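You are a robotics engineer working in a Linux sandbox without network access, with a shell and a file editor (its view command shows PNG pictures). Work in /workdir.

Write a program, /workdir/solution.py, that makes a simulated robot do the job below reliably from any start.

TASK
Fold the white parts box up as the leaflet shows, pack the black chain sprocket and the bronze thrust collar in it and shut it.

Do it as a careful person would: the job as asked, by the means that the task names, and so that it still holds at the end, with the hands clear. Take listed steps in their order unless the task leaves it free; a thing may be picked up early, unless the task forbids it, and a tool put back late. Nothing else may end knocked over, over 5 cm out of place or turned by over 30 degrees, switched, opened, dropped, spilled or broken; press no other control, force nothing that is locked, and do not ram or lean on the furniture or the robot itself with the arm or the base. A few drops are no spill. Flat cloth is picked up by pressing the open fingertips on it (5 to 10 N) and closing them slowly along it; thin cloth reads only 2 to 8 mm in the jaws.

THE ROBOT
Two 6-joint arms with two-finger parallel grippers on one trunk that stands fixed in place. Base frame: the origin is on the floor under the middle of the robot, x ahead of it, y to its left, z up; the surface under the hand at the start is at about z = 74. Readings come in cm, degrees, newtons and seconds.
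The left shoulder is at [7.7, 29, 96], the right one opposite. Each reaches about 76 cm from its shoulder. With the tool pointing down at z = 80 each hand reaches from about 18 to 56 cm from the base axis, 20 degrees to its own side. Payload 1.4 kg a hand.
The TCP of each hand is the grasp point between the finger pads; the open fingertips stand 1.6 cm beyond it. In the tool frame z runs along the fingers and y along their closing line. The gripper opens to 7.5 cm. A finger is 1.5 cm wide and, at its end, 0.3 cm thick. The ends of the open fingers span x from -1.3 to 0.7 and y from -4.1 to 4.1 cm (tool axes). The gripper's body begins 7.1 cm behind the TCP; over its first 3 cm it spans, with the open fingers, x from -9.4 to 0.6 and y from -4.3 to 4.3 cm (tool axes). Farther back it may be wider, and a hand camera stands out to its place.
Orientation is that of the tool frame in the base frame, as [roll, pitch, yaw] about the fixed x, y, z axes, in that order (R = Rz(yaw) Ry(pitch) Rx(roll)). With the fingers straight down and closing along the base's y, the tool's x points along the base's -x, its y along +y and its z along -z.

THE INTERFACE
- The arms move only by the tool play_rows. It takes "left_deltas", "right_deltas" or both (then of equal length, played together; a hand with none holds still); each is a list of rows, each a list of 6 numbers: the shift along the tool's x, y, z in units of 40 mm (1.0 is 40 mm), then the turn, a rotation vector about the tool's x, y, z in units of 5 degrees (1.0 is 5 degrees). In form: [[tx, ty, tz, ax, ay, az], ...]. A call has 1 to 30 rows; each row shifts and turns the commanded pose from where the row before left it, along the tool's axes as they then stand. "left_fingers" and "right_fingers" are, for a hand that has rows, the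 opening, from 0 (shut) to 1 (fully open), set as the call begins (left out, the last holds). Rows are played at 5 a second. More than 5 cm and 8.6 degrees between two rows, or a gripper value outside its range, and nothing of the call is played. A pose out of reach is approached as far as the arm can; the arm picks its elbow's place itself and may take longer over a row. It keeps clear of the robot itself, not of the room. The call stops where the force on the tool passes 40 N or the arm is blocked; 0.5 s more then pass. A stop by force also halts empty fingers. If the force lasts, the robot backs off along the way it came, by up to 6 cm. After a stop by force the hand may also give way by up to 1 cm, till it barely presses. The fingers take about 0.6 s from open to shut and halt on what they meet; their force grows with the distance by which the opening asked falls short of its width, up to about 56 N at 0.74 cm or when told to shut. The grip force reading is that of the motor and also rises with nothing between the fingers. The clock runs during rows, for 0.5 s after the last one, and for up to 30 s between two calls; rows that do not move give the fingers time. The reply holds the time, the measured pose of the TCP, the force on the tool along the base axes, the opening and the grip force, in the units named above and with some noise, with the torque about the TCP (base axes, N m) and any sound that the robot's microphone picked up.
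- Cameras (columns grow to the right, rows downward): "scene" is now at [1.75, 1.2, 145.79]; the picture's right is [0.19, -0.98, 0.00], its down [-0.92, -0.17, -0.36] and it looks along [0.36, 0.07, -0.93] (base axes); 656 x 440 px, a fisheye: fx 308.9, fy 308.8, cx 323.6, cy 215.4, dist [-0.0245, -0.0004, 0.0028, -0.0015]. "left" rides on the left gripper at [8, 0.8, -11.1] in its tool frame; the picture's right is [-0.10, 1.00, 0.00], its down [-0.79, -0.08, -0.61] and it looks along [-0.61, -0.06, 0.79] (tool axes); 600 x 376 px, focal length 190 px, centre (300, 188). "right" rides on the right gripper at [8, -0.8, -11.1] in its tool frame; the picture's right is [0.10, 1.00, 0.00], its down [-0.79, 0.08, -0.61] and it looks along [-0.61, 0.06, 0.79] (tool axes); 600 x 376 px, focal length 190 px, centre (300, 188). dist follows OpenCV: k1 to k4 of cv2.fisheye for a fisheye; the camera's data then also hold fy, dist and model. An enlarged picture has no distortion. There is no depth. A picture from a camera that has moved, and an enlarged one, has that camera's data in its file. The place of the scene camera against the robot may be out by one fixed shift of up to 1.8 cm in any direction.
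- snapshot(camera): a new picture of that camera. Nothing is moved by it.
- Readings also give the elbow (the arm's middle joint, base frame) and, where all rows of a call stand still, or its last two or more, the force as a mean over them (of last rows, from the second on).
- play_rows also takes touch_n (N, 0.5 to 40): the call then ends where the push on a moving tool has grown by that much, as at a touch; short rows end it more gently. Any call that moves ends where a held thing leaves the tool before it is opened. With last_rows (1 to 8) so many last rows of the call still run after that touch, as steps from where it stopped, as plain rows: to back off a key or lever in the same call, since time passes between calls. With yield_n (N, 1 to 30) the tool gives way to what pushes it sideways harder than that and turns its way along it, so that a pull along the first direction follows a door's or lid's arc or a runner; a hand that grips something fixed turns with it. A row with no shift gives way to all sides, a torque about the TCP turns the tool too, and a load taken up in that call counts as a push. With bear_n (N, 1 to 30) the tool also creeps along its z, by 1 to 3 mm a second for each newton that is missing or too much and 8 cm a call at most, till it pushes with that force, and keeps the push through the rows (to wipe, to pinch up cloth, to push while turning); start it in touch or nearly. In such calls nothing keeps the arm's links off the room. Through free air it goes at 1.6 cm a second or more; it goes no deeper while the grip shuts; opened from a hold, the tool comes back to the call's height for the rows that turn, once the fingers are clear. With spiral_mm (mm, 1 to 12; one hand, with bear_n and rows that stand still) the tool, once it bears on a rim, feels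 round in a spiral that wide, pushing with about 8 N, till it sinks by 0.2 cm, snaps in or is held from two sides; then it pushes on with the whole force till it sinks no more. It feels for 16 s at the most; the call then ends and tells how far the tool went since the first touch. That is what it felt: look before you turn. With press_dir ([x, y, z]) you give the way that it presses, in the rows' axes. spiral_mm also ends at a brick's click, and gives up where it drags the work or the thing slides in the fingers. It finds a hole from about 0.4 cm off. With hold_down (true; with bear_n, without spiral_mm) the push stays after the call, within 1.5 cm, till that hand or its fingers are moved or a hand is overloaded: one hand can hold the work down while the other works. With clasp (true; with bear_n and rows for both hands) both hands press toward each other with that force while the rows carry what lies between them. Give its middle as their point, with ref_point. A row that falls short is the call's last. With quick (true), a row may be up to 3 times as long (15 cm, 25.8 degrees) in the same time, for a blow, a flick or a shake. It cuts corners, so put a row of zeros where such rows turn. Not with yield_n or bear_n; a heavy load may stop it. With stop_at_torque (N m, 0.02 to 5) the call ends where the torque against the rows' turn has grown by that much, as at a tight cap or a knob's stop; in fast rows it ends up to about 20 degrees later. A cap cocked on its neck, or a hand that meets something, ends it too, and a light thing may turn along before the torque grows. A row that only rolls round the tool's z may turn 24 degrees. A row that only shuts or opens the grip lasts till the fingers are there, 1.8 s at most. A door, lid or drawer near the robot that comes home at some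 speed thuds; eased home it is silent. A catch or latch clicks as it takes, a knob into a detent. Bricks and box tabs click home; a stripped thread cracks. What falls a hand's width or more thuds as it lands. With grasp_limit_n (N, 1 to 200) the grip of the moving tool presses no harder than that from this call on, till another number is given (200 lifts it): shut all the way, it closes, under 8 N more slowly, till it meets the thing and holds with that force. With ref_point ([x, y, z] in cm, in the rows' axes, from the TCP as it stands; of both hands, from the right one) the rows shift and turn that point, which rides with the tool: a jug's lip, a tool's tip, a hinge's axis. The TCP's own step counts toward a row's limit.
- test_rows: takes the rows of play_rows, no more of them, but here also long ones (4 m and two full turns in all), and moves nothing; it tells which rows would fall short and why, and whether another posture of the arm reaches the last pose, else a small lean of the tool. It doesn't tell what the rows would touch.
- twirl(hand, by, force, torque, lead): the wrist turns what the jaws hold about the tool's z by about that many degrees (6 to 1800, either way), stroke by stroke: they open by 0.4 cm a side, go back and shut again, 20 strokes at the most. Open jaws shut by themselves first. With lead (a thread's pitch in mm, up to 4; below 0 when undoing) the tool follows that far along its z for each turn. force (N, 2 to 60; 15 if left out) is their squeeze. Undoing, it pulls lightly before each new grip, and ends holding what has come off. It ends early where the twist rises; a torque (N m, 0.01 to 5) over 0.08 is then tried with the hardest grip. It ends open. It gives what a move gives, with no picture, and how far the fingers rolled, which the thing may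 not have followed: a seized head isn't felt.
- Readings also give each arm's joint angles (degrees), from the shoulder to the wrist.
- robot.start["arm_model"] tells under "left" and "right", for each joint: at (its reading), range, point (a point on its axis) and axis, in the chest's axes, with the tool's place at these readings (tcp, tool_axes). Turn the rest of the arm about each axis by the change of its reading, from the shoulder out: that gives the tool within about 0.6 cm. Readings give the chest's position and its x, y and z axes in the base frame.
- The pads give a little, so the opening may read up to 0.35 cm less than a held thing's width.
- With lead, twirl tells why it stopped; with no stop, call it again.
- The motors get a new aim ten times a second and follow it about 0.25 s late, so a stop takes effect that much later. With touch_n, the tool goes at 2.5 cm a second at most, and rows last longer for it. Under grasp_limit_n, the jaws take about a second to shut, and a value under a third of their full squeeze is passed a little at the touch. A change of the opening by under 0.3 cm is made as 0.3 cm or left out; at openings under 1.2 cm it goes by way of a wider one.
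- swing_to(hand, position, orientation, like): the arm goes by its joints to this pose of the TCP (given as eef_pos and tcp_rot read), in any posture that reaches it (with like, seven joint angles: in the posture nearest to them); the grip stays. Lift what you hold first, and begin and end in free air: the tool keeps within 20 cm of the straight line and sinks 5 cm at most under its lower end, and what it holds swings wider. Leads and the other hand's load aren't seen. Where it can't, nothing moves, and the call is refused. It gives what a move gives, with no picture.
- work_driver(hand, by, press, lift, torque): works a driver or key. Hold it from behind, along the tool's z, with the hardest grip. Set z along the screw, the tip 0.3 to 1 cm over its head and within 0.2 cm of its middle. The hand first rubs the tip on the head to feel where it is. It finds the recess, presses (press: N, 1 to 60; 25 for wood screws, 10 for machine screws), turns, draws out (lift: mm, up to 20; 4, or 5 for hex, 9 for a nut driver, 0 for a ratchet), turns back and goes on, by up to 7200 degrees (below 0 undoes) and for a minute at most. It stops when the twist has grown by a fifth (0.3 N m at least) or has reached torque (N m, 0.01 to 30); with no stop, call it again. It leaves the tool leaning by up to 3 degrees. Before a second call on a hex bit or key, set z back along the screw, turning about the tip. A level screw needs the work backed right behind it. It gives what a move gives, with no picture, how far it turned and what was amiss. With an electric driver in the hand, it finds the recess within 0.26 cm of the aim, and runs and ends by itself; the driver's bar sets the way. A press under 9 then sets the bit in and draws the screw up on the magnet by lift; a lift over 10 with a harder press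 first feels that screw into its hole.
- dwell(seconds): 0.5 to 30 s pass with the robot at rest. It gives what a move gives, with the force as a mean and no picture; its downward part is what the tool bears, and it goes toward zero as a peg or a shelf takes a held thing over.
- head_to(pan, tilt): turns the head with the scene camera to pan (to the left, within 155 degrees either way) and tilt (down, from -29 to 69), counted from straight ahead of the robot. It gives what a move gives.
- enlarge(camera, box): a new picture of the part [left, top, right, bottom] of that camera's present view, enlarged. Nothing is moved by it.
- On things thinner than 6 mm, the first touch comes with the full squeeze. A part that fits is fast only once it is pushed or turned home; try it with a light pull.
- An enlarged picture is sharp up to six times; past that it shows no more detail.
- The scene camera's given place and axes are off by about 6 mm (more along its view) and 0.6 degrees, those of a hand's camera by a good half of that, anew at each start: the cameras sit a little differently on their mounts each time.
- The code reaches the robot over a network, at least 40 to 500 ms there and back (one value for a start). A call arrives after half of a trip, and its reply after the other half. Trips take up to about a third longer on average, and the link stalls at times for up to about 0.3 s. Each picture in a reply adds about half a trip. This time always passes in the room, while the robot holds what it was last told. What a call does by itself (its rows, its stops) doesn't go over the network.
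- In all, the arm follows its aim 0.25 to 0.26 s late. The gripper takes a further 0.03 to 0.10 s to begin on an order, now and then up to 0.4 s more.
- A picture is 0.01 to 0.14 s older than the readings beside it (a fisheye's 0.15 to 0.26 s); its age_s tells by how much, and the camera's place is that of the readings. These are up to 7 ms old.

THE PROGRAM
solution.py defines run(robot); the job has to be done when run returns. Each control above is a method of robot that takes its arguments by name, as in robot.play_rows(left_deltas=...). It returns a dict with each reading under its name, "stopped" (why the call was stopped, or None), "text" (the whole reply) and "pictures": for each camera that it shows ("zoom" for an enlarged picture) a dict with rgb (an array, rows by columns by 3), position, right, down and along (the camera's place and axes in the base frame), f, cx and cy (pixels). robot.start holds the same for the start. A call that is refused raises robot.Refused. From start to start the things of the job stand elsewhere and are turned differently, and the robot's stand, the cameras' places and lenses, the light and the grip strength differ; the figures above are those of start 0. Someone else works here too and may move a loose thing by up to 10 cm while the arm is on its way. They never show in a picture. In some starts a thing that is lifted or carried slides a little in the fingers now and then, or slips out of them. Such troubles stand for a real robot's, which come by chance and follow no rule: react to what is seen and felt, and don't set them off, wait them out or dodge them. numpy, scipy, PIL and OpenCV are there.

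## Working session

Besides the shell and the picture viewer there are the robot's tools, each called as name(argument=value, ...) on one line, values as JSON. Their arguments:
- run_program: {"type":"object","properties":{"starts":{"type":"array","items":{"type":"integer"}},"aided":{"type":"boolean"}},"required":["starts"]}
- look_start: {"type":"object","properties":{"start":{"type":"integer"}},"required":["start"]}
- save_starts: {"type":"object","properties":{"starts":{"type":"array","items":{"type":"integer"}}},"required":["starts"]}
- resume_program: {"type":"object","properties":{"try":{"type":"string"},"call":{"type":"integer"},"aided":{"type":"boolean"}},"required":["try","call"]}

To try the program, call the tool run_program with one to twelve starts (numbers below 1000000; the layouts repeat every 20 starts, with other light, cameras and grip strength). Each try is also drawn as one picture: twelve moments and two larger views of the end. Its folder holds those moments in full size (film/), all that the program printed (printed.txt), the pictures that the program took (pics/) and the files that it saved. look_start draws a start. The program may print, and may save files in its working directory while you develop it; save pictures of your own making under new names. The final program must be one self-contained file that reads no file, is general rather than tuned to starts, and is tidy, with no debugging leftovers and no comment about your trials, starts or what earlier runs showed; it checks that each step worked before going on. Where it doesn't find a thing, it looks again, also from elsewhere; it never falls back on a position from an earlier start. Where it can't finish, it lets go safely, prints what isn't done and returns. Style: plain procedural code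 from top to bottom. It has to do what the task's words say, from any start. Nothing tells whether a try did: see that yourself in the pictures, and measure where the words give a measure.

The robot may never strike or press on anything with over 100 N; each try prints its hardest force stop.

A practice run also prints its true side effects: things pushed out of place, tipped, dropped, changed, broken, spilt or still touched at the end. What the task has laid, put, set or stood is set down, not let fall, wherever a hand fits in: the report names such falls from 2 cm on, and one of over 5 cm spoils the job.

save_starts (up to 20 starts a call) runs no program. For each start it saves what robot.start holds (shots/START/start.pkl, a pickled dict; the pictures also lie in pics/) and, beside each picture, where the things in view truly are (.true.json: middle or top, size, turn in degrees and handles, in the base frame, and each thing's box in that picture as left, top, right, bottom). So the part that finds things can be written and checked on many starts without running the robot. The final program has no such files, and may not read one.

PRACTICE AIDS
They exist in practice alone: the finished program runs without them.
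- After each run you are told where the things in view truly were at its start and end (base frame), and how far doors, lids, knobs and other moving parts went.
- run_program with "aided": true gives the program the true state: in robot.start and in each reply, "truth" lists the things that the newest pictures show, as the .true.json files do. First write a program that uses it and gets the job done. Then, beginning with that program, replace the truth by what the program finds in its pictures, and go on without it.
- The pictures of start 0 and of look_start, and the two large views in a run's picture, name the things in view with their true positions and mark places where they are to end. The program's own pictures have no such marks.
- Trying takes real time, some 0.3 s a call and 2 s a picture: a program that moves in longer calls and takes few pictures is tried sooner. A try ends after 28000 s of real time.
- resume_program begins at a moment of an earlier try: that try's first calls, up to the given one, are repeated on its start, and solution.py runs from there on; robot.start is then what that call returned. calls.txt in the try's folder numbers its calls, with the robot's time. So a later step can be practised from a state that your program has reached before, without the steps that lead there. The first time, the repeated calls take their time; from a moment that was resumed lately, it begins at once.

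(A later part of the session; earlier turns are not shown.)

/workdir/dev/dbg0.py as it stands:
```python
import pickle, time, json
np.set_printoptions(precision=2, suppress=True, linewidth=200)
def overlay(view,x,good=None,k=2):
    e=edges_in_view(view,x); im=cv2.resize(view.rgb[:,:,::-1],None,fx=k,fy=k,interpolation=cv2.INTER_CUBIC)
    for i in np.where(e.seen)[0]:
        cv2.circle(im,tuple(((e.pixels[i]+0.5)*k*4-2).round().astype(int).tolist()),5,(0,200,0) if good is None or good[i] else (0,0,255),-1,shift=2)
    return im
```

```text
truly, at the end (base frame, cm): white parts box middle [38.1, 2.2, 74.1], turned -10.0 degrees; black chain sprocket middle [35.3, 2.4, 75.1], turned -7.0 degrees; white parts box inside top [38.1, 2.3, 74.3], turned -10.0 degrees; bronze thrust collar middle [40.1, -1.3, 75.1], turned 150.0 degrees; white parts box left back ear middle [34.8, 10.2, 76.9], turned to 89.5 degrees (shut 90.0, open 0.0); white parts box back wall middle [39.5, 9.8, 76.9], turned to 87.9 degrees (shut 90.0, open 0.0); white parts box wall top middle [36.8, -5.0, 79.7], turned to 79.2 degrees (shut 90.0, open 0.0); white parts box left lid wing middle [31.1, 3.9, 77.3], turned to 91.0 degrees (shut 90.0, open 0.0); white parts box right back ear middle [44.1, 8.6, 76.9], turned to 89.5 degrees (shut 90.0, open 0.0); white parts box front wall middle [36.7, -5.4, 76.9], turned to 89.6 degrees (shut 90.0, open 0.0); white parts box left side middle [30.6, 3.5, 76.9], turned to 90.5 degrees (shut 90.0, open 0.0); white parts box inner wall middle [36.9, -4.7, 77.1], turned to 99.9 degrees (shut 90.0, open 0.0); white parts box lid middle [38.2, 2.9, 79.4], turned to 94.1 degrees (shut 90.0, open 0.0); white parts box lid flap middle [36.9, -4.2, 76.9],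 turned to 85.8 degrees (shut 90.0, open 0.0); white parts box right lid wing middle [45.2, 1.4, 77.3], turned to 92.8 degrees (shut 90.0, open 0.0)
truly, parts that move: white parts box left side turns from 90 (shut) to 0 (open) degrees: -0 at the start, -0 to 133.9 on the way, 90.5 at the end; white parts box front wall turns from 90 (shut) to 0 (open) degrees: -0 at the start, -0.1 to 90.5 on the way, 89.6 at the end; white parts box left front ear turns from 90 (shut) to 0 (open) degrees: -0 at the start, -0 to 146.2 on the way, 89.6 at the end; white parts box back wall turns from 90 (shut) to 0 (open) degrees: -0 at the start, -2.1 to 90.5 on the way, 87.9 at the end; white parts box left back ear turns from 90 (shut) to 0 (open) degrees: 0 at the start, 0 to 150.9 on the way, 89.5 at the end; white parts box wall top turns from 90 (shut) to 0 (open) degrees: -0 at the start, -0.3 to 79.6 on the way, 79.2 at the end; white parts box right side turns from 90 (shut) to 0 (open) degrees: -0 at the start, -0 to 135.4 on the way, 89.6 at the end; white parts box inner wall turns from 90 (shut) to 0 (open) degrees: -0 at the start, -0 to 125.2 on the way, 99.9 at the end
a part isn't where it was; trying again
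the holding hand has slipped off the front wall; trying again
The box is folded, packed and shut.

start 135: the program ran to its end; ended at 1342 s after 604 calls; force stops 1, the hardest at 40 N; side effects: none; picture: runs/109_start135/film.png
truly, at the start (base frame, cm): white parts box middle [31.9, 14.1, 74.1], turned 25.0 degrees; black chain sprocket middle [29.8, -11.8, 74.8], turned -180.0 degrees; white parts box inside top [31.8, 14.2, 74.3], turned 25.0 degrees; bronze thrust collar middle [47.4, -9.5, 74.8], turned 122.0 degrees; white parts box right side middle [41.4, 18.4, 74.1], turned to -0.0 degrees (shut 90.0, open 0.0); white parts box back wall middle [27.5, 23.5, 74.1], turned to -0.0 degrees (shut 90.0, open 0.0); white parts box right back ear middle [37.1, 27.7, 74.1], turned to 0.0 degrees (shut 90.0, open 0.0); white parts box front wall middle [36.2, 4.6, 74.1], turned to -0.0 degrees (shut 90.0, open 0.0); white parts box right front ear middle [45.6, 9.1, 74.1], turned to -0.0 degrees (shut 90.0, open 0.0); white parts box left side middle [22.4, 9.7, 74.1], turned to -0.0 degrees (shut 90.0, open 0.0); white parts box left back ear middle [18.2, 19.1, 74.1], turned to 0.0 degrees (shut 90.0, open 0.0); white parts box lid middle [23.4, 32.5, 74.1], turned to -0.0 degrees (shut 90.0, open 0.0); white parts box wall top middle [37.5, 1.8, 74.1], turned to -0.0 degrees (shut 90.0, open 0.0); white parts box right lid wing middle [31.7, 36.7, 74.1], turned to 0.0 degrees (shut 90.0, open 0.0); white parts box left front ear middle [26.7, 0.4, 74.1], turned to -0.0 degrees (shut 90.0, open 0.0); white parts box inner wall middle [38.8, -1.0, 74.1], turned to -0.0 degrees (shut 90.0, open 0.0)
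truly, at the end (base frame, cm): white parts box middle [36.8, 1.1, 74.1], turned -5.0 degrees; black chain sprocket middle [34.0, 0.8, 75.1], turned -153.0 degrees; white parts box inside top [36.8, 1.3, 74.3], turned -5.0 degrees; bronze thrust collar middle [39.6, -1.8, 75.1], turned -179.0 degrees; white parts box left back ear middle [32.7, 8.8, 76.9], turned to 89.5 degrees (shut 90.0, open 0.0); white parts box back wall middle [37.5, 8.8, 76.9], turned to 87.9 degrees (shut 90.0, open 0.0); white parts box wall top middle [36.2, -6.2, 79.6], turned to 90.9 degrees (shut 90.0, open 0.0); white parts box front wall middle [36.1, -6.6, 76.9], turned to 89.5 degrees (shut 90.0, open 0.0); white parts box inner wall middle [36.2, -5.9, 76.9], turned to 88.4 degrees (shut 90.0, open 0.0); white parts box right back ear middle [42.1, 8.0, 76.9], turned to 89.5 degrees (shut 90.0, open 0.0); white parts box lid flap middle [36.2, -5.4, 76.7], turned to 85.0 degrees (shut 90.0, open 0.0); white parts box left lid wing middle [29.7, 2.2, 77.2], turned to 90.5 degrees (shut 90.0, open 0.0); white parts box lid middle [36.9, 1.8, 79.3], turned to 94.8 degrees (shut 90.0, open 0.0); white parts box left side middle [29.2, 1.7, 76.9], turned to 90.0 degrees (shut 90.0, open 0.0); box leaflet middle [66.4, 21.4, 87.3], turned -82.0 degrees; white parts box right lid wing middle [43.9, 1.0, 77.2], turned to 92.5 degrees (shut 90.0, open 0.0)
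truly, parts that move: white parts box right side turns from 90 (shut) to 0 (open) degrees: -0 at the start, -0 to 134.1 on the way, 89.7 at the end; white parts box back wall turns from 90 (shut) to 0 (open) degrees: -0 at the start, -3.4 to 90.5 on the way, 87.9 at the end; white parts box right back ear turns from 90 (shut) to 0 (open) degrees: 0 at the start, 0 to 147.6 on the way, 89.5 at the end; white parts box front wall turns from 90 (shut) to 0 (open) degrees: -0 at the start, -0.2 to 90.5 on the way, 89.5 at the end; white parts box right front ear turns from 90 (shut) to 0 (open) degrees: -0 at the start, -0.1 to 147.6 on the way, 89.6 at the end; white parts box left side turns from 90 (shut) to 0 (open) degrees: -0 at the start, -0 to 131 on the way, 90 at the end; white parts box left back ear turns from 90 (shut) to 0 (open) degrees: 0 at the start, 0 to 151 on the way, 89.5 at the end; white parts box lid turns from 90 (shut) to 0 (open) degrees: -0 at the start, -0.3 to 94.8 on the way, 94.8 at the end
the left hand stopped short: stopped in row 3 (left hand): the force on the tool passed its limit at 40 N (the readings are from after the stop); the commanded pose is now the measured one; trying again
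The box is folded, packed and shut.

start 137: the program ran to its end; ended at 1378 s after 721 calls; force stops 4, the hardest at 40 N; side effects: none; picture: runs/109_start137/film.png
truly, at the start (base frame, cm): white parts box middle [30.7, 15.1, 74.1], turned -17.0 degrees; black chain sprocket middle [26.0, -8.8, 74.8], turned 90.0 degrees; white parts box inside top [30.8, 15.3, 74.3], turned -17.0 degrees; bronze thrust collar middle [57.7, -8.1, 74.8], turned 108.0 degrees; white parts box front wall middle [27.6, 5.2, 74.1], turned to -0.0 degrees (shut 90.0, open 0.0); white parts box left side middle [20.8, 18.2, 74.1], turned to -0.0 degrees (shut 90.0, open 0.0); white parts box right side middle [40.7, 12.0, 74.1], turned to -0.0 degrees (shut 90.0, open 0.0); white parts box back wall middle [33.9, 25.0, 74.1], turned to -0.0 degrees (shut 90.0, open 0.0); white parts box wall top middle [26.7, 2.2, 74.1], turned to -0.0 degrees (shut 90.0, open 0.0); white parts box left front ear middle [17.7, 8.4, 74.1], turned to -0.0 degrees (shut 90.0, open 0.0); white parts box right front ear middle [37.6, 2.2, 74.1], turned to -0.0 degrees (shut 90.0, open 0.0); white parts box left back ear middle [23.9, 28.0, 74.1], turned to 0.0 degrees (shut 90.0, open 0.0); white parts box right back ear middle [43.8, 21.8, 74.1], turned to 0.0 degrees (shut 90.0, open 0.0); white parts box inner wall middle [25.8, -0.7, 74.1], turned to -0.0 degrees (shut 90.0, open 0.0); white parts box lid middle [36.9, 34.5, 74.1], turned to 0.0 degrees (shut 90.0, open 0.0); white parts box left lid wing middle [28.1, 37.6, 74.1], turned to 0.0 degrees (shut 90.0, open 0.0)
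truly, at the end (base frame, cm): white parts box middle [34.8, -0.5, 74.1], turned -15.0 degrees; black chain sprocket middle [32.4, -0.3, 75.1], turned 117.0 degrees; white parts box inside top [34.9, -0.3, 74.3], turned -15.0 degrees; bronze thrust collar middle [37.8, -4.1, 75.1], turned 157.0 degrees; white parts box wall top middle [33.0, -7.6, 79.6], turned to 91.6 degrees (shut 90.0, open 0.0); white parts box front wall middle [32.9, -7.9, 76.9], turned to 89.5 degrees (shut 90.0, open 0.0); white parts box left back ear middle [32.1, 7.8, 76.9], turned to 89.6 degrees (shut 90.0, open 0.0); white parts box inner wall middle [33.1, -7.2, 76.9], turned to 87.7 degrees (shut 90.0, open 0.0); white parts box lid flap middle [33.2, -6.9, 76.7], turned to 86.6 degrees (shut 90.0, open 0.0); white parts box back wall middle [36.8, 7.0, 76.9], turned to 89.2 degrees (shut 90.0, open 0.0); white parts box right back ear middle [41.3, 5.4, 76.9], turned to 89.6 degrees (shut 90.0, open 0.0); white parts box left lid wing middle [28.0, 1.7, 77.2], turned to 91.9 degrees (shut 90.0, open 0.0); white parts box left side middle [27.4, 1.5, 76.9], turned to 89.6 degrees (shut 90.0, open 0.0); white parts box lid middle [35.0, 0.1, 79.3], turned to 93.4 degrees (shut 90.0, open 0.0); white parts box right side middle [42.2, -2.4, 76.9], turned to 90.2 degrees (shut 90.0, open 0.0); white parts box right lid wing middle [41.8, -1.9, 77.2], turned to 93.4 degrees (shut 90.0, open 0.0)
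truly, parts that move: white parts box front wall turns from 90 (shut) to 0 (open) degrees: -0 at the start, -0.1 to 90.5 on the way, 89.5 at the end; white parts box left side turns from 90 (shut) to 0 (open) degrees: -0 at the start, -0 to 128.3 on the way, 89.6 at the end; white parts box right side turns from 90 (shut) to 0 (open) degrees: -0 at the start, -0 to 135.4 on the way, 90.2 at the end; white parts box back wall turns from 90 (shut) to 0 (open) degrees: -0 at the start, -2.5 to 90.5 on the way, 89.2 at the end; white parts box wall top turns from 90 (shut) to 0 (open) degrees: -0 at the start, -0.3 to 93.1 on the way, 91.6 at the end; white parts box left front ear turns from 90 (shut) to 0 (open) degrees: -0 at the start, -0 to 145.8 on the way, 89.6 at the end; white parts box right front ear turns from 90 (shut) to 0 (open) degrees: -0 at the start, -2.1 to 147.5 on the way, 89.6 at the end; white parts box left back ear turns from 90 (shut) to 0 (open) degrees: 0 at the start, 0 to 150.5 on the way, 89.6 at the end
a part isn't where it was; trying again
the part isn't in the fingers; trying again
the right hand stopped short: stopped in row 2 (right hand): the force on the tool passed its limit at 40 N (the readings are from after the stop); the commanded pose is now the measured one; trying again
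The box is folded, packed and shut.

start 139: the program ran to its end; ended at 1220 s after 641 calls; force stops 3, the hardest at 40 N; side effects: none; picture: runs/109_start139/film.png
truly, at the start (base frame, cm): white parts box middle [33.8, 5.4, 74.1], turned -4.0 degrees; black chain sprocket middle [60.6, -13.6, 74.8], turned 154.0 degrees; white parts box inside top [33.8, 5.5, 74.3], turned -4.0 degrees; bronze thrust collar middle [48.9, -15.0, 74.8], turned 38.0 degrees; white parts box left side middle [23.4, 6.1, 74.1], turned to -0.0 degrees (shut 90.0, open 0.0); white parts box left front ear middle [22.7, -4.1, 74.1], turned to -0.0 degrees (shut 90.0, open 0.0); white parts box inner wall middle [32.6, -11.2, 74.1], turned to -0.0 degrees (shut 90.0, open 0.0); white parts box left back ear middle [24.2, 16.3, 74.1], turned to 0.0 degrees (shut 90.0, open 0.0); white parts box wall top middle [32.8, -8.1, 74.1], turned to -0.0 degrees (shut 90.0, open 0.0); white parts box front wall middle [33.1, -5.0, 74.1], turned to -0.0 degrees (shut 90.0, open 0.0); white parts box back wall middle [34.6, 15.8, 74.1], turned to -0.0 degrees (shut 90.0, open 0.0); white parts box right side middle [44.2, 4.6, 74.1], turned to -0.0 degrees (shut 90.0, open 0.0); white parts box right front ear middle [43.5, -5.6, 74.1], turned to -0.0 degrees (shut 90.0, open 0.0); white parts box right back ear middle [44.9, 14.8, 74.1], turned to 0.0 degrees (shut 90.0, open 0.0); white parts box left lid wing middle [26.0, 26.6, 74.1], turned to 0.0 degrees (shut 90.0, open 0.0); white parts box lid middle [35.3, 25.6, 74.1], turned to 0.0 degrees (shut 90.0, open 0.0)
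truly, at the end (base frame, cm): white parts box middle [38.5, -0.7, 74.1], turned 2.0 degrees; black chain sprocket middle [35.6, -1.1, 75.1], turned -130.0 degrees; white parts box inside top [38.5, -0.5, 74.3], turned 2.0 degrees; bronze thrust collar middle [41.4, -3.5, 75.1], turned 110.0 degrees; white parts box wall top middle [38.7, -8.0, 79.7], turned to 88.6 degrees (shut 90.0, open 0.0); white parts box front wall middle [38.7, -8.4, 76.9], turned to 89.5 degrees (shut 90.0, open 0.0); white parts box left back ear middle [33.6, 6.5, 76.9], turned to 89.6 degrees (shut 90.0, open 0.0); white parts box inner wall middle [38.7, -7.6, 76.9], turned to 90.6 degrees (shut 90.0, open 0.0); white parts box lid flap middle [38.7, -7.2, 77.2], turned to 87.9 degrees (shut 90.0, open 0.0); white parts box back wall middle [38.3, 7.0, 76.9], turned to 88.6 degrees (shut 90.0, open 0.0); white parts box right back ear middle [43.0, 6.8, 76.9], turned to 89.5 degrees (shut 90.0, open 0.0); white parts box left side middle [30.9, -0.9, 76.9], turned to 90.6 degrees (shut 90.0, open 0.0); white parts box left lid wing middle [31.3, -0.5, 77.5], turned to 91.2 degrees (shut 90.0, open 0.0); white parts box lid middle [38.5, -0.1, 79.6], turned to 92.1 degrees (shut 90.0, open 0.0)
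truly, parts that move: white parts box left side turns from 90 (shut) to 0 (open) degrees: -0 at the start, -0 to 131.3 on the way, 90.6 at the end; white parts box left front ear turns from 90 (shut) to 0 (open) degrees: -0 at the start, -0 to 145.7 on the way, 89.6 at the end; white parts box inner wall turns from 90 (shut) to 0 (open) degrees: -0 at the start, -0 to 125.3 on the way, 90.6 at the end; white parts box left back ear turns from 90 (shut) to 0 (open) degrees: 0 at the start, 0 to 150.5 on the way, 89.6 at the end; white parts box wall top turns from 90 (shut) to 0 (open) degrees: -0 at the start, -0.3 to 90.1 on the way, 88.6 at the end; white parts box front wall turns from 90 (shut) to 0 (open) degrees: -0 at the start, -0.2 to 90.5 on the way, 89.5 at the end; white parts box back wall turns from 90 (shut) to 0 (open) degrees: -0 at the start, -2.3 to 90.5 on the way, 88.6 at the end; white parts box right side turns from 90 (shut) to 0 (open) degrees: -0 at the start, -0 to 131.1 on the way, 89.3 at the end
the left hand stopped short: stopped in row 1 (left hand): the force on the tool passed its limit at 40 N (the readings are from after the stop); the commanded pose is now the measured one; trying again
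The box is folded, packed and shut.

start 141: the program ran to its end; ended at 1226 s after 570 calls; force stops 0; side effects: none; picture: runs/109_start141/film.png
truly, at the start (base frame, cm): white parts box middle [43.1, 10.2, 74.1], turned 0.0 degrees; black chain sprocket middle [53.2, -16.7, 74.8], turned -79.0 degrees; white parts box inside top [43.1, 10.4, 74.3], turned 0.0 degrees; bronze thrust collar middle [38.2, -13.8, 74.8], turned 54.0 degrees; white parts box left side middle [32.7, 10.3, 74.1], turned to -0.0 degrees (shut 90.0, open 0.0); white parts box left back ear middle [32.8, 20.5, 74.1], turned to 0.0 degrees (shut 90.0, open 0.0); white parts box left front ear middle [32.7, 0.0, 74.1], turned to -0.0 degrees (shut 90.0, open 0.0); white parts box back wall middle [43.2, 20.6, 74.1], turned to -0.0 degrees (shut 90.0, open 0.0); white parts box front wall middle [43.1, -0.2, 74.1], turned to -0.0 degrees (shut 90.0, open 0.0); white parts box wall top middle [43.1, -3.3, 74.1], turned to -0.0 degrees (shut 90.0, open 0.0); white parts box left lid wing middle [33.9, 30.9, 74.1], turned to 0.0 degrees (shut 90.0, open 0.0); white parts box inner wall middle [43.1, -6.4, 74.1], turned to -0.0 degrees (shut 90.0, open 0.0); white parts box right side middle [53.6, 10.2, 74.1], turned to -0.0 degrees (shut 90.0, open 0.0); white parts box lid middle [43.2, 30.5, 74.1], turned to 0.0 degrees (shut 90.0, open 0.0); white parts box right back ear middle [53.6, 20.4, 74.1], turned to 0.0 degrees (shut 90.0, open 0.0); white parts box right front ear middle [53.5, -0.1, 74.1], turned to -0.0 degrees (shut 90.0, open 0.0)
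truly, at the end (base frame, cm): white parts box middle [35.3, 2.5, 74.1], turned -9.0 degrees; black chain sprocket middle [32.5, 2.7, 75.1], turned -12.0 degrees; white parts box inside top [35.4, 2.6, 74.3], turned -9.0 degrees; bronze thrust collar middle [37.6, 0.2, 75.1], turned 112.0 degrees; white parts box left back ear middle [31.8, 10.5, 76.9], turned to 89.5 degrees (shut 90.0, open 0.0); white parts box back wall middle [36.5, 10.1, 76.9], turned to 87.9 degrees (shut 90.0, open 0.0); white parts box right back ear middle [41.1, 9.0, 76.9], turned to 89.5 degrees (shut 90.0, open 0.0); white parts box wall top middle [34.2, -4.8, 79.6], turned to 90.9 degrees (shut 90.0, open 0.0); white parts box left lid wing middle [28.4, 4.0, 77.2], turned to 92.5 degrees (shut 90.0, open 0.0); white parts box front wall middle [34.1, -5.1, 76.9], turned to 89.5 degrees (shut 90.0, open 0.0); white parts box lid middle [35.4, 3.2, 79.3], turned to 94.8 degrees (shut 90.0, open 0.0); white parts box left side middle [27.8, 3.7, 76.9], turned to 89.7 degrees (shut 90.0, open 0.0); white parts box inner wall middle [34.3, -4.4, 76.9], turned to 88.3 degrees (shut 90.0, open 0.0); white parts box lid flap middle [34.3, -4.0, 76.7], turned to 85.0 degrees (shut 90.0, open 0.0); white parts box right lid wing middle [42.5, 1.8, 77.2], turned to 90.7 degrees (shut 90.0, open 0.0); white parts box right side middle [42.9, 1.3, 76.9], turned to 90.2 degrees (shut 90.0, open 0.0)
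truly, parts that move: white parts box left side turns from 90 (shut) to 0 (open) degrees: -0 at the start, -0 to 127.1 on the way, 89.7 at the end; white parts box left back ear turns from 90 (shut) to 0 (open) degrees: 0 at the start, 0 to 149.5 on the way, 89.5 at the end; white parts box left front ear turns from 90 (shut) to 0 (open) degrees: -0 at the start, -0 to 145.7 on the way, 89.6 at the end; white parts box back wall turns from 90 (shut) to 0 (open) degrees: -0 at the start, -3.5 to 90.5 on the way, 87.9 at the end; white parts box front wall turns from 90 (shut) to 0 (open) degrees: -0 at the start, -0.1 to 90.5 on the way, 89.5 at the end; white parts box wall top turns from 90 (shut) to 0 (open) degrees: -0 at the start, -0.3 to 91.4 on the way, 90.9 at the end; white parts box left lid wing turns from 90 (shut) to 0 (open) degrees: 0 at the start, 0 to 159.3 on the way, 92.5 at the end; white parts box inner wall turns from 90 (shut) to 0 (open) degrees: -0 at the start, -0 to 131.7 on the way, 88.3 at the end
The box is folded, packed and shut.

start 144: the program ran to its end; ended at 1342 s after 606 calls; force stops 2, the hardest at 40 N; side effects: none; picture: runs/109_start144/film.png
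truly, at the start (base frame, cm): white parts box middle [31.2, 20.7, 74.1], turned -15.0 degrees; black chain sprocket middle [46.9, -11.2, 74.8], turned -50.0 degrees; white parts box inside top [31.3, 20.9, 74.3], turned -15.0 degrees; bronze thrust collar middle [56.2, 1.5, 74.8], turned -129.0 degrees; white parts box right side middle [41.3, 18.1, 74.1], turned to -0.0 degrees (shut 90.0, open 0.0); white parts box back wall middle [33.9, 30.8, 74.1], turned to -0.0 degrees (shut 90.0, open 0.0); white parts box front wall middle [28.6, 10.7, 74.1], turned to -0.0 degrees (shut 90.0, open 0.0); white parts box right back ear middle [43.9, 28.0, 74.1], turned to 0.0 degrees (shut 90.0, open 0.0); white parts box left side middle [21.2, 23.4, 74.1], turned to -0.0 degrees (shut 90.0, open 0.0); white parts box right front ear middle [38.7, 8.2, 74.1], turned to -0.0 degrees (shut 90.0, open 0.0); white parts box wall top middle [27.8, 7.7, 74.1], turned to -0.0 degrees (shut 90.0, open 0.0); white parts box left back ear middle [23.8, 33.3, 74.1], turned to 0.0 degrees (shut 90.0, open 0.0); white parts box left front ear middle [18.6, 13.5, 74.1], turned to -0.0 degrees (shut 90.0, open 0.0); white parts box inner wall middle [27.0, 4.7, 74.1], turned to -0.0 degrees (shut 90.0, open 0.0); white parts box lid middle [36.4, 40.4, 74.1], turned to 0.0 degrees (shut 90.0, open 0.0); white parts box right lid wing middle [45.5, 38.3, 74.1], turned to 0.0 degrees (shut 90.0, open 0.0)
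truly, at the end (base frame, cm): white parts box middle [38.0, 4.7, 74.1], turned -9.0 degrees; black chain sprocket middle [35.1, 4.3, 75.1], turned -13.0 degrees; white parts box inside top [38.0, 4.9, 74.3], turned -9.0 degrees; bronze thrust collar middle [40.7, 1.4, 75.1], turned -80.0 degrees; white parts box left back ear middle [34.4, 12.6, 76.9], turned to 89.5 degrees (shut 90.0, open 0.0); white parts box back wall middle [39.1, 12.4, 76.9], turned to 87.9 degrees (shut 90.0, open 0.0); white parts box right back ear middle [43.7, 11.3, 76.9], turned to 89.5 degrees (shut 90.0, open 0.0); white parts box left lid wing middle [31.0, 6.2, 77.2], turned to 92.0 degrees (shut 90.0, open 0.0); white parts box left side middle [30.4, 5.8, 76.9], turned to 90.3 degrees (shut 90.0, open 0.0); white parts box lid middle [38.1, 5.4, 79.3], turned to 94.8 degrees (shut 90.0, open 0.0); box leaflet middle [63.2, 42.4, 87.3], turned -89.0 degrees; white parts box wall top middle [36.9, -2.6, 79.7], turned to 83.4 degrees (shut 90.0, open 0.0); white parts box front wall middle [36.8, -2.9, 76.9], turned to 89.5 degrees (shut 90.0, open 0.0); white parts box inner wall middle [36.9, -2.2, 77.0], turned to 95.8 degrees (shut 90.0, open 0.0); white parts box lid flap middle [37.0, -1.8, 76.7], turned to 85.0 degrees (shut 90.0, open 0.0); white parts box right lid wing middle [45.0, 4.1, 77.2], turned to 94.8 degrees (shut 90.0, open 0.0)
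truly, parts that move: white parts box right side turns from 90 (shut) to 0 (open) degrees: -0 at the start, -0 to 131.4 on the way, 89.8 at the end; white parts box back wall turns from 90 (shut) to 0 (open) degrees: -0 at the start, -1.1 to 90.5 on the way, 87.9 at the end; white parts box front wall turns from 90 (shut) to 0 (open) degrees: -0 at the start, -0.2 to 90.5 on the way, 89.5 at the end; white parts box right back ear turns from 90 (shut) to 0 (open) degrees: 0 at the start, 0 to 145.8 on the way, 89.5 at the end; white parts box left side turns from 90 (shut) to 0 (open) degrees: -0 at the start, -0 to 131.1 on the way, 90.3 at the end; white parts box right front ear turns from 90 (shut) to 0 (open) degrees: -0 at the start, -0 to 147.7 on the way, 89.6 at the end; white parts box wall top turns from 90 (shut) to 0 (open) degrees: -0 at the start, -0.3 to 84.6 on the way, 83.4 at the end; white parts box left back ear turns from 90 (shut) to 0 (open) degrees: 0 at the start, 0 to 150.3 on the way, 89.5 at the end
The box is folded, packed and shut.

start 145: the program ran to its end; ended at 1288 s after 637 calls; force stops 1, the hardest at 40 N; side effects: none; picture: runs/109_start145/film.png
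truly, at the start (base frame, cm): white parts box middle [38.7, 28.8, 74.1], turned 0.0 degrees; black chain sprocket middle [41.0, 1.5, 74.8], turned -163.0 degrees; white parts box inside top [38.7, 29.0, 74.3], turned 0.0 degrees; bronze thrust collar middle [30.7, -0.3, 74.8], turned 179.0 degrees; white parts box left back ear middle [28.3, 39.1, 74.1], turned to 0.0 degrees (shut 90.0, open 0.0); white parts box left side middle [28.3, 28.9, 74.1], turned to -0.0 degrees (shut 90.0, open 0.0); white parts box back wall middle [38.7, 39.3, 74.1], turned to -0.0 degrees (shut 90.0, open 0.0); white parts box left lid wing middle [29.4, 49.5, 74.1], turned to 0.0 degrees (shut 90.0, open 0.0); white parts box left front ear middle [28.3, 18.6, 74.1], turned to -0.0 degrees (shut 90.0, open 0.0); white parts box lid middle [38.7, 49.2, 74.1], turned to 0.0 degrees (shut 90.0, open 0.0); white parts box front wall middle [38.7, 18.4, 74.1], turned to -0.0 degrees (shut 90.0, open 0.0); white parts box right back ear middle [49.1, 39.1, 74.1], turned to 0.0 degrees (shut 90.0, open 0.0); white parts box right side middle [49.1, 28.8, 74.1], turned to -0.0 degrees (shut 90.0, open 0.0); white parts box wall top middle [38.7, 15.3, 74.1], turned to -0.0 degrees (shut 90.0, open 0.0); white parts box right lid wing middle [48.0, 49.5, 74.1], turned to 0.0 degrees (shut 90.0, open 0.0); white parts box inner wall middle [38.6, 12.3, 74.1], turned to -0.0 degrees (shut 90.0, open 0.0)
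truly, at the end (base frame, cm): white parts box middle [39.1, 0.8, 74.1], turned -1.0 degrees; black chain sprocket middle [36.6, -0.2, 75.1], turned -117.0 degrees; white parts box inside top [39.1, 0.9, 74.3], turned -1.0 degrees; bronze thrust collar middle [42.2, -2.5, 75.1], turned -147.0 degrees; white parts box left back ear middle [34.6, 8.2, 76.9], turned to 89.5 degrees (shut 90.0, open 0.0); white parts box wall top middle [39.0, -6.6, 79.6], turned to 91.7 degrees (shut 90.0, open 0.0); white parts box back wall middle [39.3, 8.5, 76.9], turned to 87.8 degrees (shut 90.0, open 0.0); white parts box front wall middle [38.9, -6.9, 76.9], turned to 89.5 degrees (shut 90.0, open 0.0); white parts box inner wall middle [39.0, -6.2, 76.9], turned to 87.5 degrees (shut 90.0, open 0.0); white parts box lid flap middle [39.0, -5.7, 76.9], turned to 86.0 degrees (shut 90.0, open 0.0); white parts box right back ear middle [44.0, 8.0, 76.9], turned to 89.5 degrees (shut 90.0, open 0.0); white parts box left lid wing middle [32.1, 1.4, 77.3], turned to 92.7 degrees (shut 90.0, open 0.0); white parts box lid middle [39.2, 1.5, 79.4], turned to 93.8 degrees (shut 90.0, open 0.0); white parts box left side middle [31.5, 1.0, 76.9], turned to 89.5 degrees (shut 90.0, open 0.0); box leaflet middle [69.4, 34.3, 87.3], turned -91.0 degrees
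truly, parts that move: white parts box left back ear turns from 90 (shut) to 0 (open) degrees: 0 at the start, 0 to 149.3 on the way, 89.5 at the end; white parts box left side turns from 90 (shut) to 0 (open) degrees: -0 at the start, -0 to 129 on the way, 89.5 at the end; white parts box back wall turns from 90 (shut) to 0 (open) degrees: -0 at the start, -4.8 to 90.5 on the way, 87.8 at the end; white parts box left lid wing turns from 90 (shut) to 0 (open) degrees: 0 at the start, 0 to 159.4 on the way, 92.7 at the end; white parts box left front ear turns from 90 (shut) to 0 (open) degrees: -0 at the start, -0 to 146.6 on the way, 89.6 at the end; white parts box lid turns from 90 (shut) to 0 (open) degrees: 0 at the start, -0.3 to 93.8 on the way, 93.8 at the end; white parts box front wall turns from 90 (shut) to 0 (open) degrees: -0 at the start, -0.4 to 90.6 on the way, 89.5 at the end; white parts box right back ear turns from 90 (shut) to 0 (open) degrees: 0 at the start, -1.8 to 146.9 on the way, 89.5 at the end
the right hand stopped short: stopped in row 1 (right hand): the held thing left the tool; the commanded pose is now the measured one; trying again
The box is folded, packed and shut.
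```

```bash
cd /workdir && cmp solution.py tmp/final_109.py && echo same && wc solution.py && ls runs | grep '^109' && ls runs/109_start137
```

```text
same
 1824 11668 86190 solution.py
109_start130
109_start131
109_start132
109_start133
109_start135
109_start137
109_start139
109_start141
109_start144
109_start145
109_start146
109_start148
calls.txt
film
film.png
pics
printed.txt
solution.py
```

View /workdir/runs/109_start137/film.png

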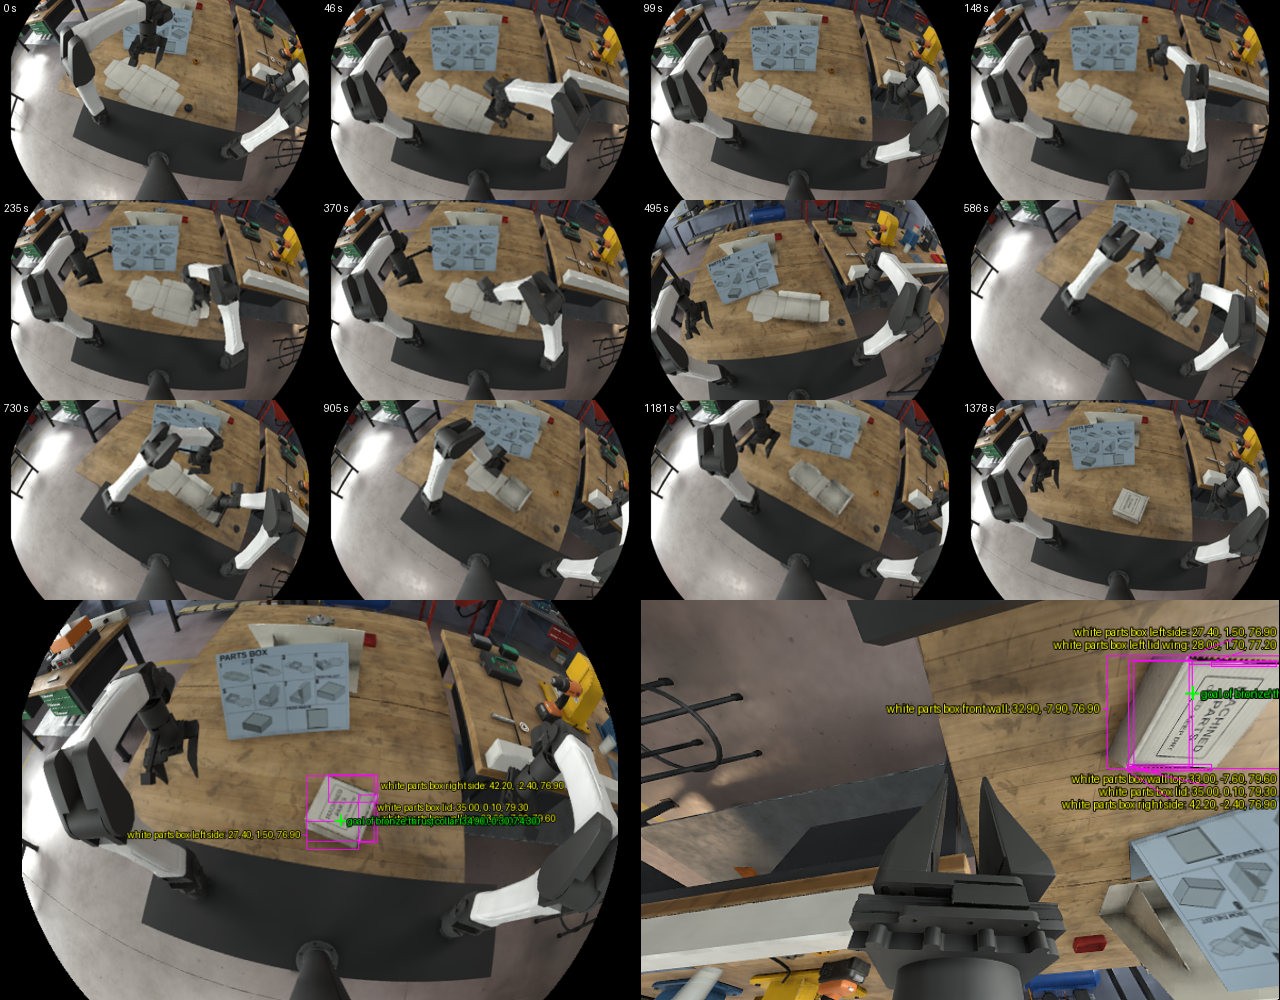

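```bash
cd /workdir && ls; ls src; wc -l src/*; ls tmp | grep -i -E 'leaf|sheet' ; cat b.sh; ls -la --time-style=full-iso runs | tail -30
```

```text
__pycache__
b.sh
ck.py
dev
dry.py
mont.py
pics
runs
shots
solution.py
src
src_038
src_039
src_041
src_042
src_048
src_049
src_058
src_075
src_082
src_083
src_087
src_094
src_095
src_098
src_103
src_105
src_109
start0
tmp
tr.sh
trace.txt
a_arm.py
b_box.py
c_motion.py
d_vision.py
e_plan.py
f_look.py
g_fold.py
h_two.py
k_pack.py
l_lid.py
m_steps.py
n_main.py
z_run.py
  136 src/a_arm.py
  104 src/b_box.py
  183 src/c_motion.py
  294 src/d_vision.py
  154 src/e_plan.py
  156 src/f_look.py
  137 src/g_fold.py
  221 src/h_two.py
  170 src/k_pack.py
  199 src/l_lid.py
   17 src/m_steps.py
   34 src/n_main.py
   19 src/z_run.py
 1824 total
sheet.py
#!/bin/bash
# dev build: all parts + debugging aids + stdin
cd /workdir; cat src/[a-y]_*.py dev/dbg0.py dev/dbg1.py - > solution.py
drwxr-xr-x   4 agent agent  4096 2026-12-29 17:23:26.961702943 +0000 103_start120
drwxr-xr-x   4 agent agent  4096 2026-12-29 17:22:53.293701334 +0000 103_start121
drwxr-xr-x   4 agent agent  4096 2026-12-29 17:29:47.373721129 +0000 104_start118
drwxr-xr-x   4 agent agent  4096 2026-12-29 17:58:51.717804520 +0000 105_start122
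drwxr-xr-x   4 agent agent  4096 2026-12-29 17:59:11.621805471 +0000 105_start123
drwxr-xr-x   4 agent agent  4096 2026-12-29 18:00:04.513808000 +0000 105_start124
drwxr-xr-x   4 agent agent  4096 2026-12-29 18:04:56.741821970 +0000 105_start125
drwxr-xr-x   4 agent agent  4096 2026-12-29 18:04:59.561822105 +0000 105_start126
drwxr-xr-x   4 agent agent  4096 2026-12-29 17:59:38.361806750 +0000 105_start127
drwxr-xr-x   4 agent agent  4096 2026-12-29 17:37:20.157742775 +0000 105_start128
drwxr-xr-x   4 agent agent  4096 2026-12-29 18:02:01.549813595 +0000 105_start129
drwxr-xr-x   4 agent agent  4096 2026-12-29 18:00:10.437808283 +0000 105_start134
drwxr-xr-x   4 agent agent  4096 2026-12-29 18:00:47.021810032 +0000 105_start136
drwxr-xr-x   4 agent agent  4096 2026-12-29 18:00:19.989808740 +0000 105_start138
drwxr-xr-x   4 agent agent  4096 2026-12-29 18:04:34.413820903 +0000 105_start140
drwxr-xr-x   4 agent agent  4096 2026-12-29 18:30:36.277895570 +0000 106_start126
drwxr-xr-x   4 agent agent  4096 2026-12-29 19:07:11.030000493 +0000 107_start126
drwxr-xr-x   4 agent agent  4096 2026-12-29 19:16:05.070026023 +0000 108_start126
drwxr-xr-x   4 agent agent  4096 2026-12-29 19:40:39.550096513 +0000 109_start130
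drwxr-xr-x   4 agent agent  4096 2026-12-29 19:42:46.022102559 +0000 109_start131
drwxr-xr-x   4 agent agent  4096 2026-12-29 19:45:23.918110107 +0000 109_start132
drwxr-xr-x   4 agent agent  4096 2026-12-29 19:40:33.858096240 +0000 109_start133
drwxr-xr-x   4 agent agent  4096 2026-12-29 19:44:49.522108463 +0000 109_start135
drwxr-xr-x   4 agent agent  4096 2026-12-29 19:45:13.362109602 +0000 109_start137
drwxr-xr-x   4 agent agent  4096 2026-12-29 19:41:13.442098133 +0000 109_start139
drwxr-xr-x   4 agent agent  4096 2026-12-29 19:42:19.346101283 +0000 109_start141
drwxr-xr-x   4 agent agent  4096 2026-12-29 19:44:26.206107348 +0000 109_start144
drwxr-xr-x   4 agent agent  4096 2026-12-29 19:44:13.494106740 +0000 109_start145
drwxr-xr-x   4 agent agent  4096 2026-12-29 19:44:07.706106464 +0000 109_start146
drwxr-xr-x   4 agent agent  4096 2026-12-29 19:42:52.006102845 +0000 109_start148
```

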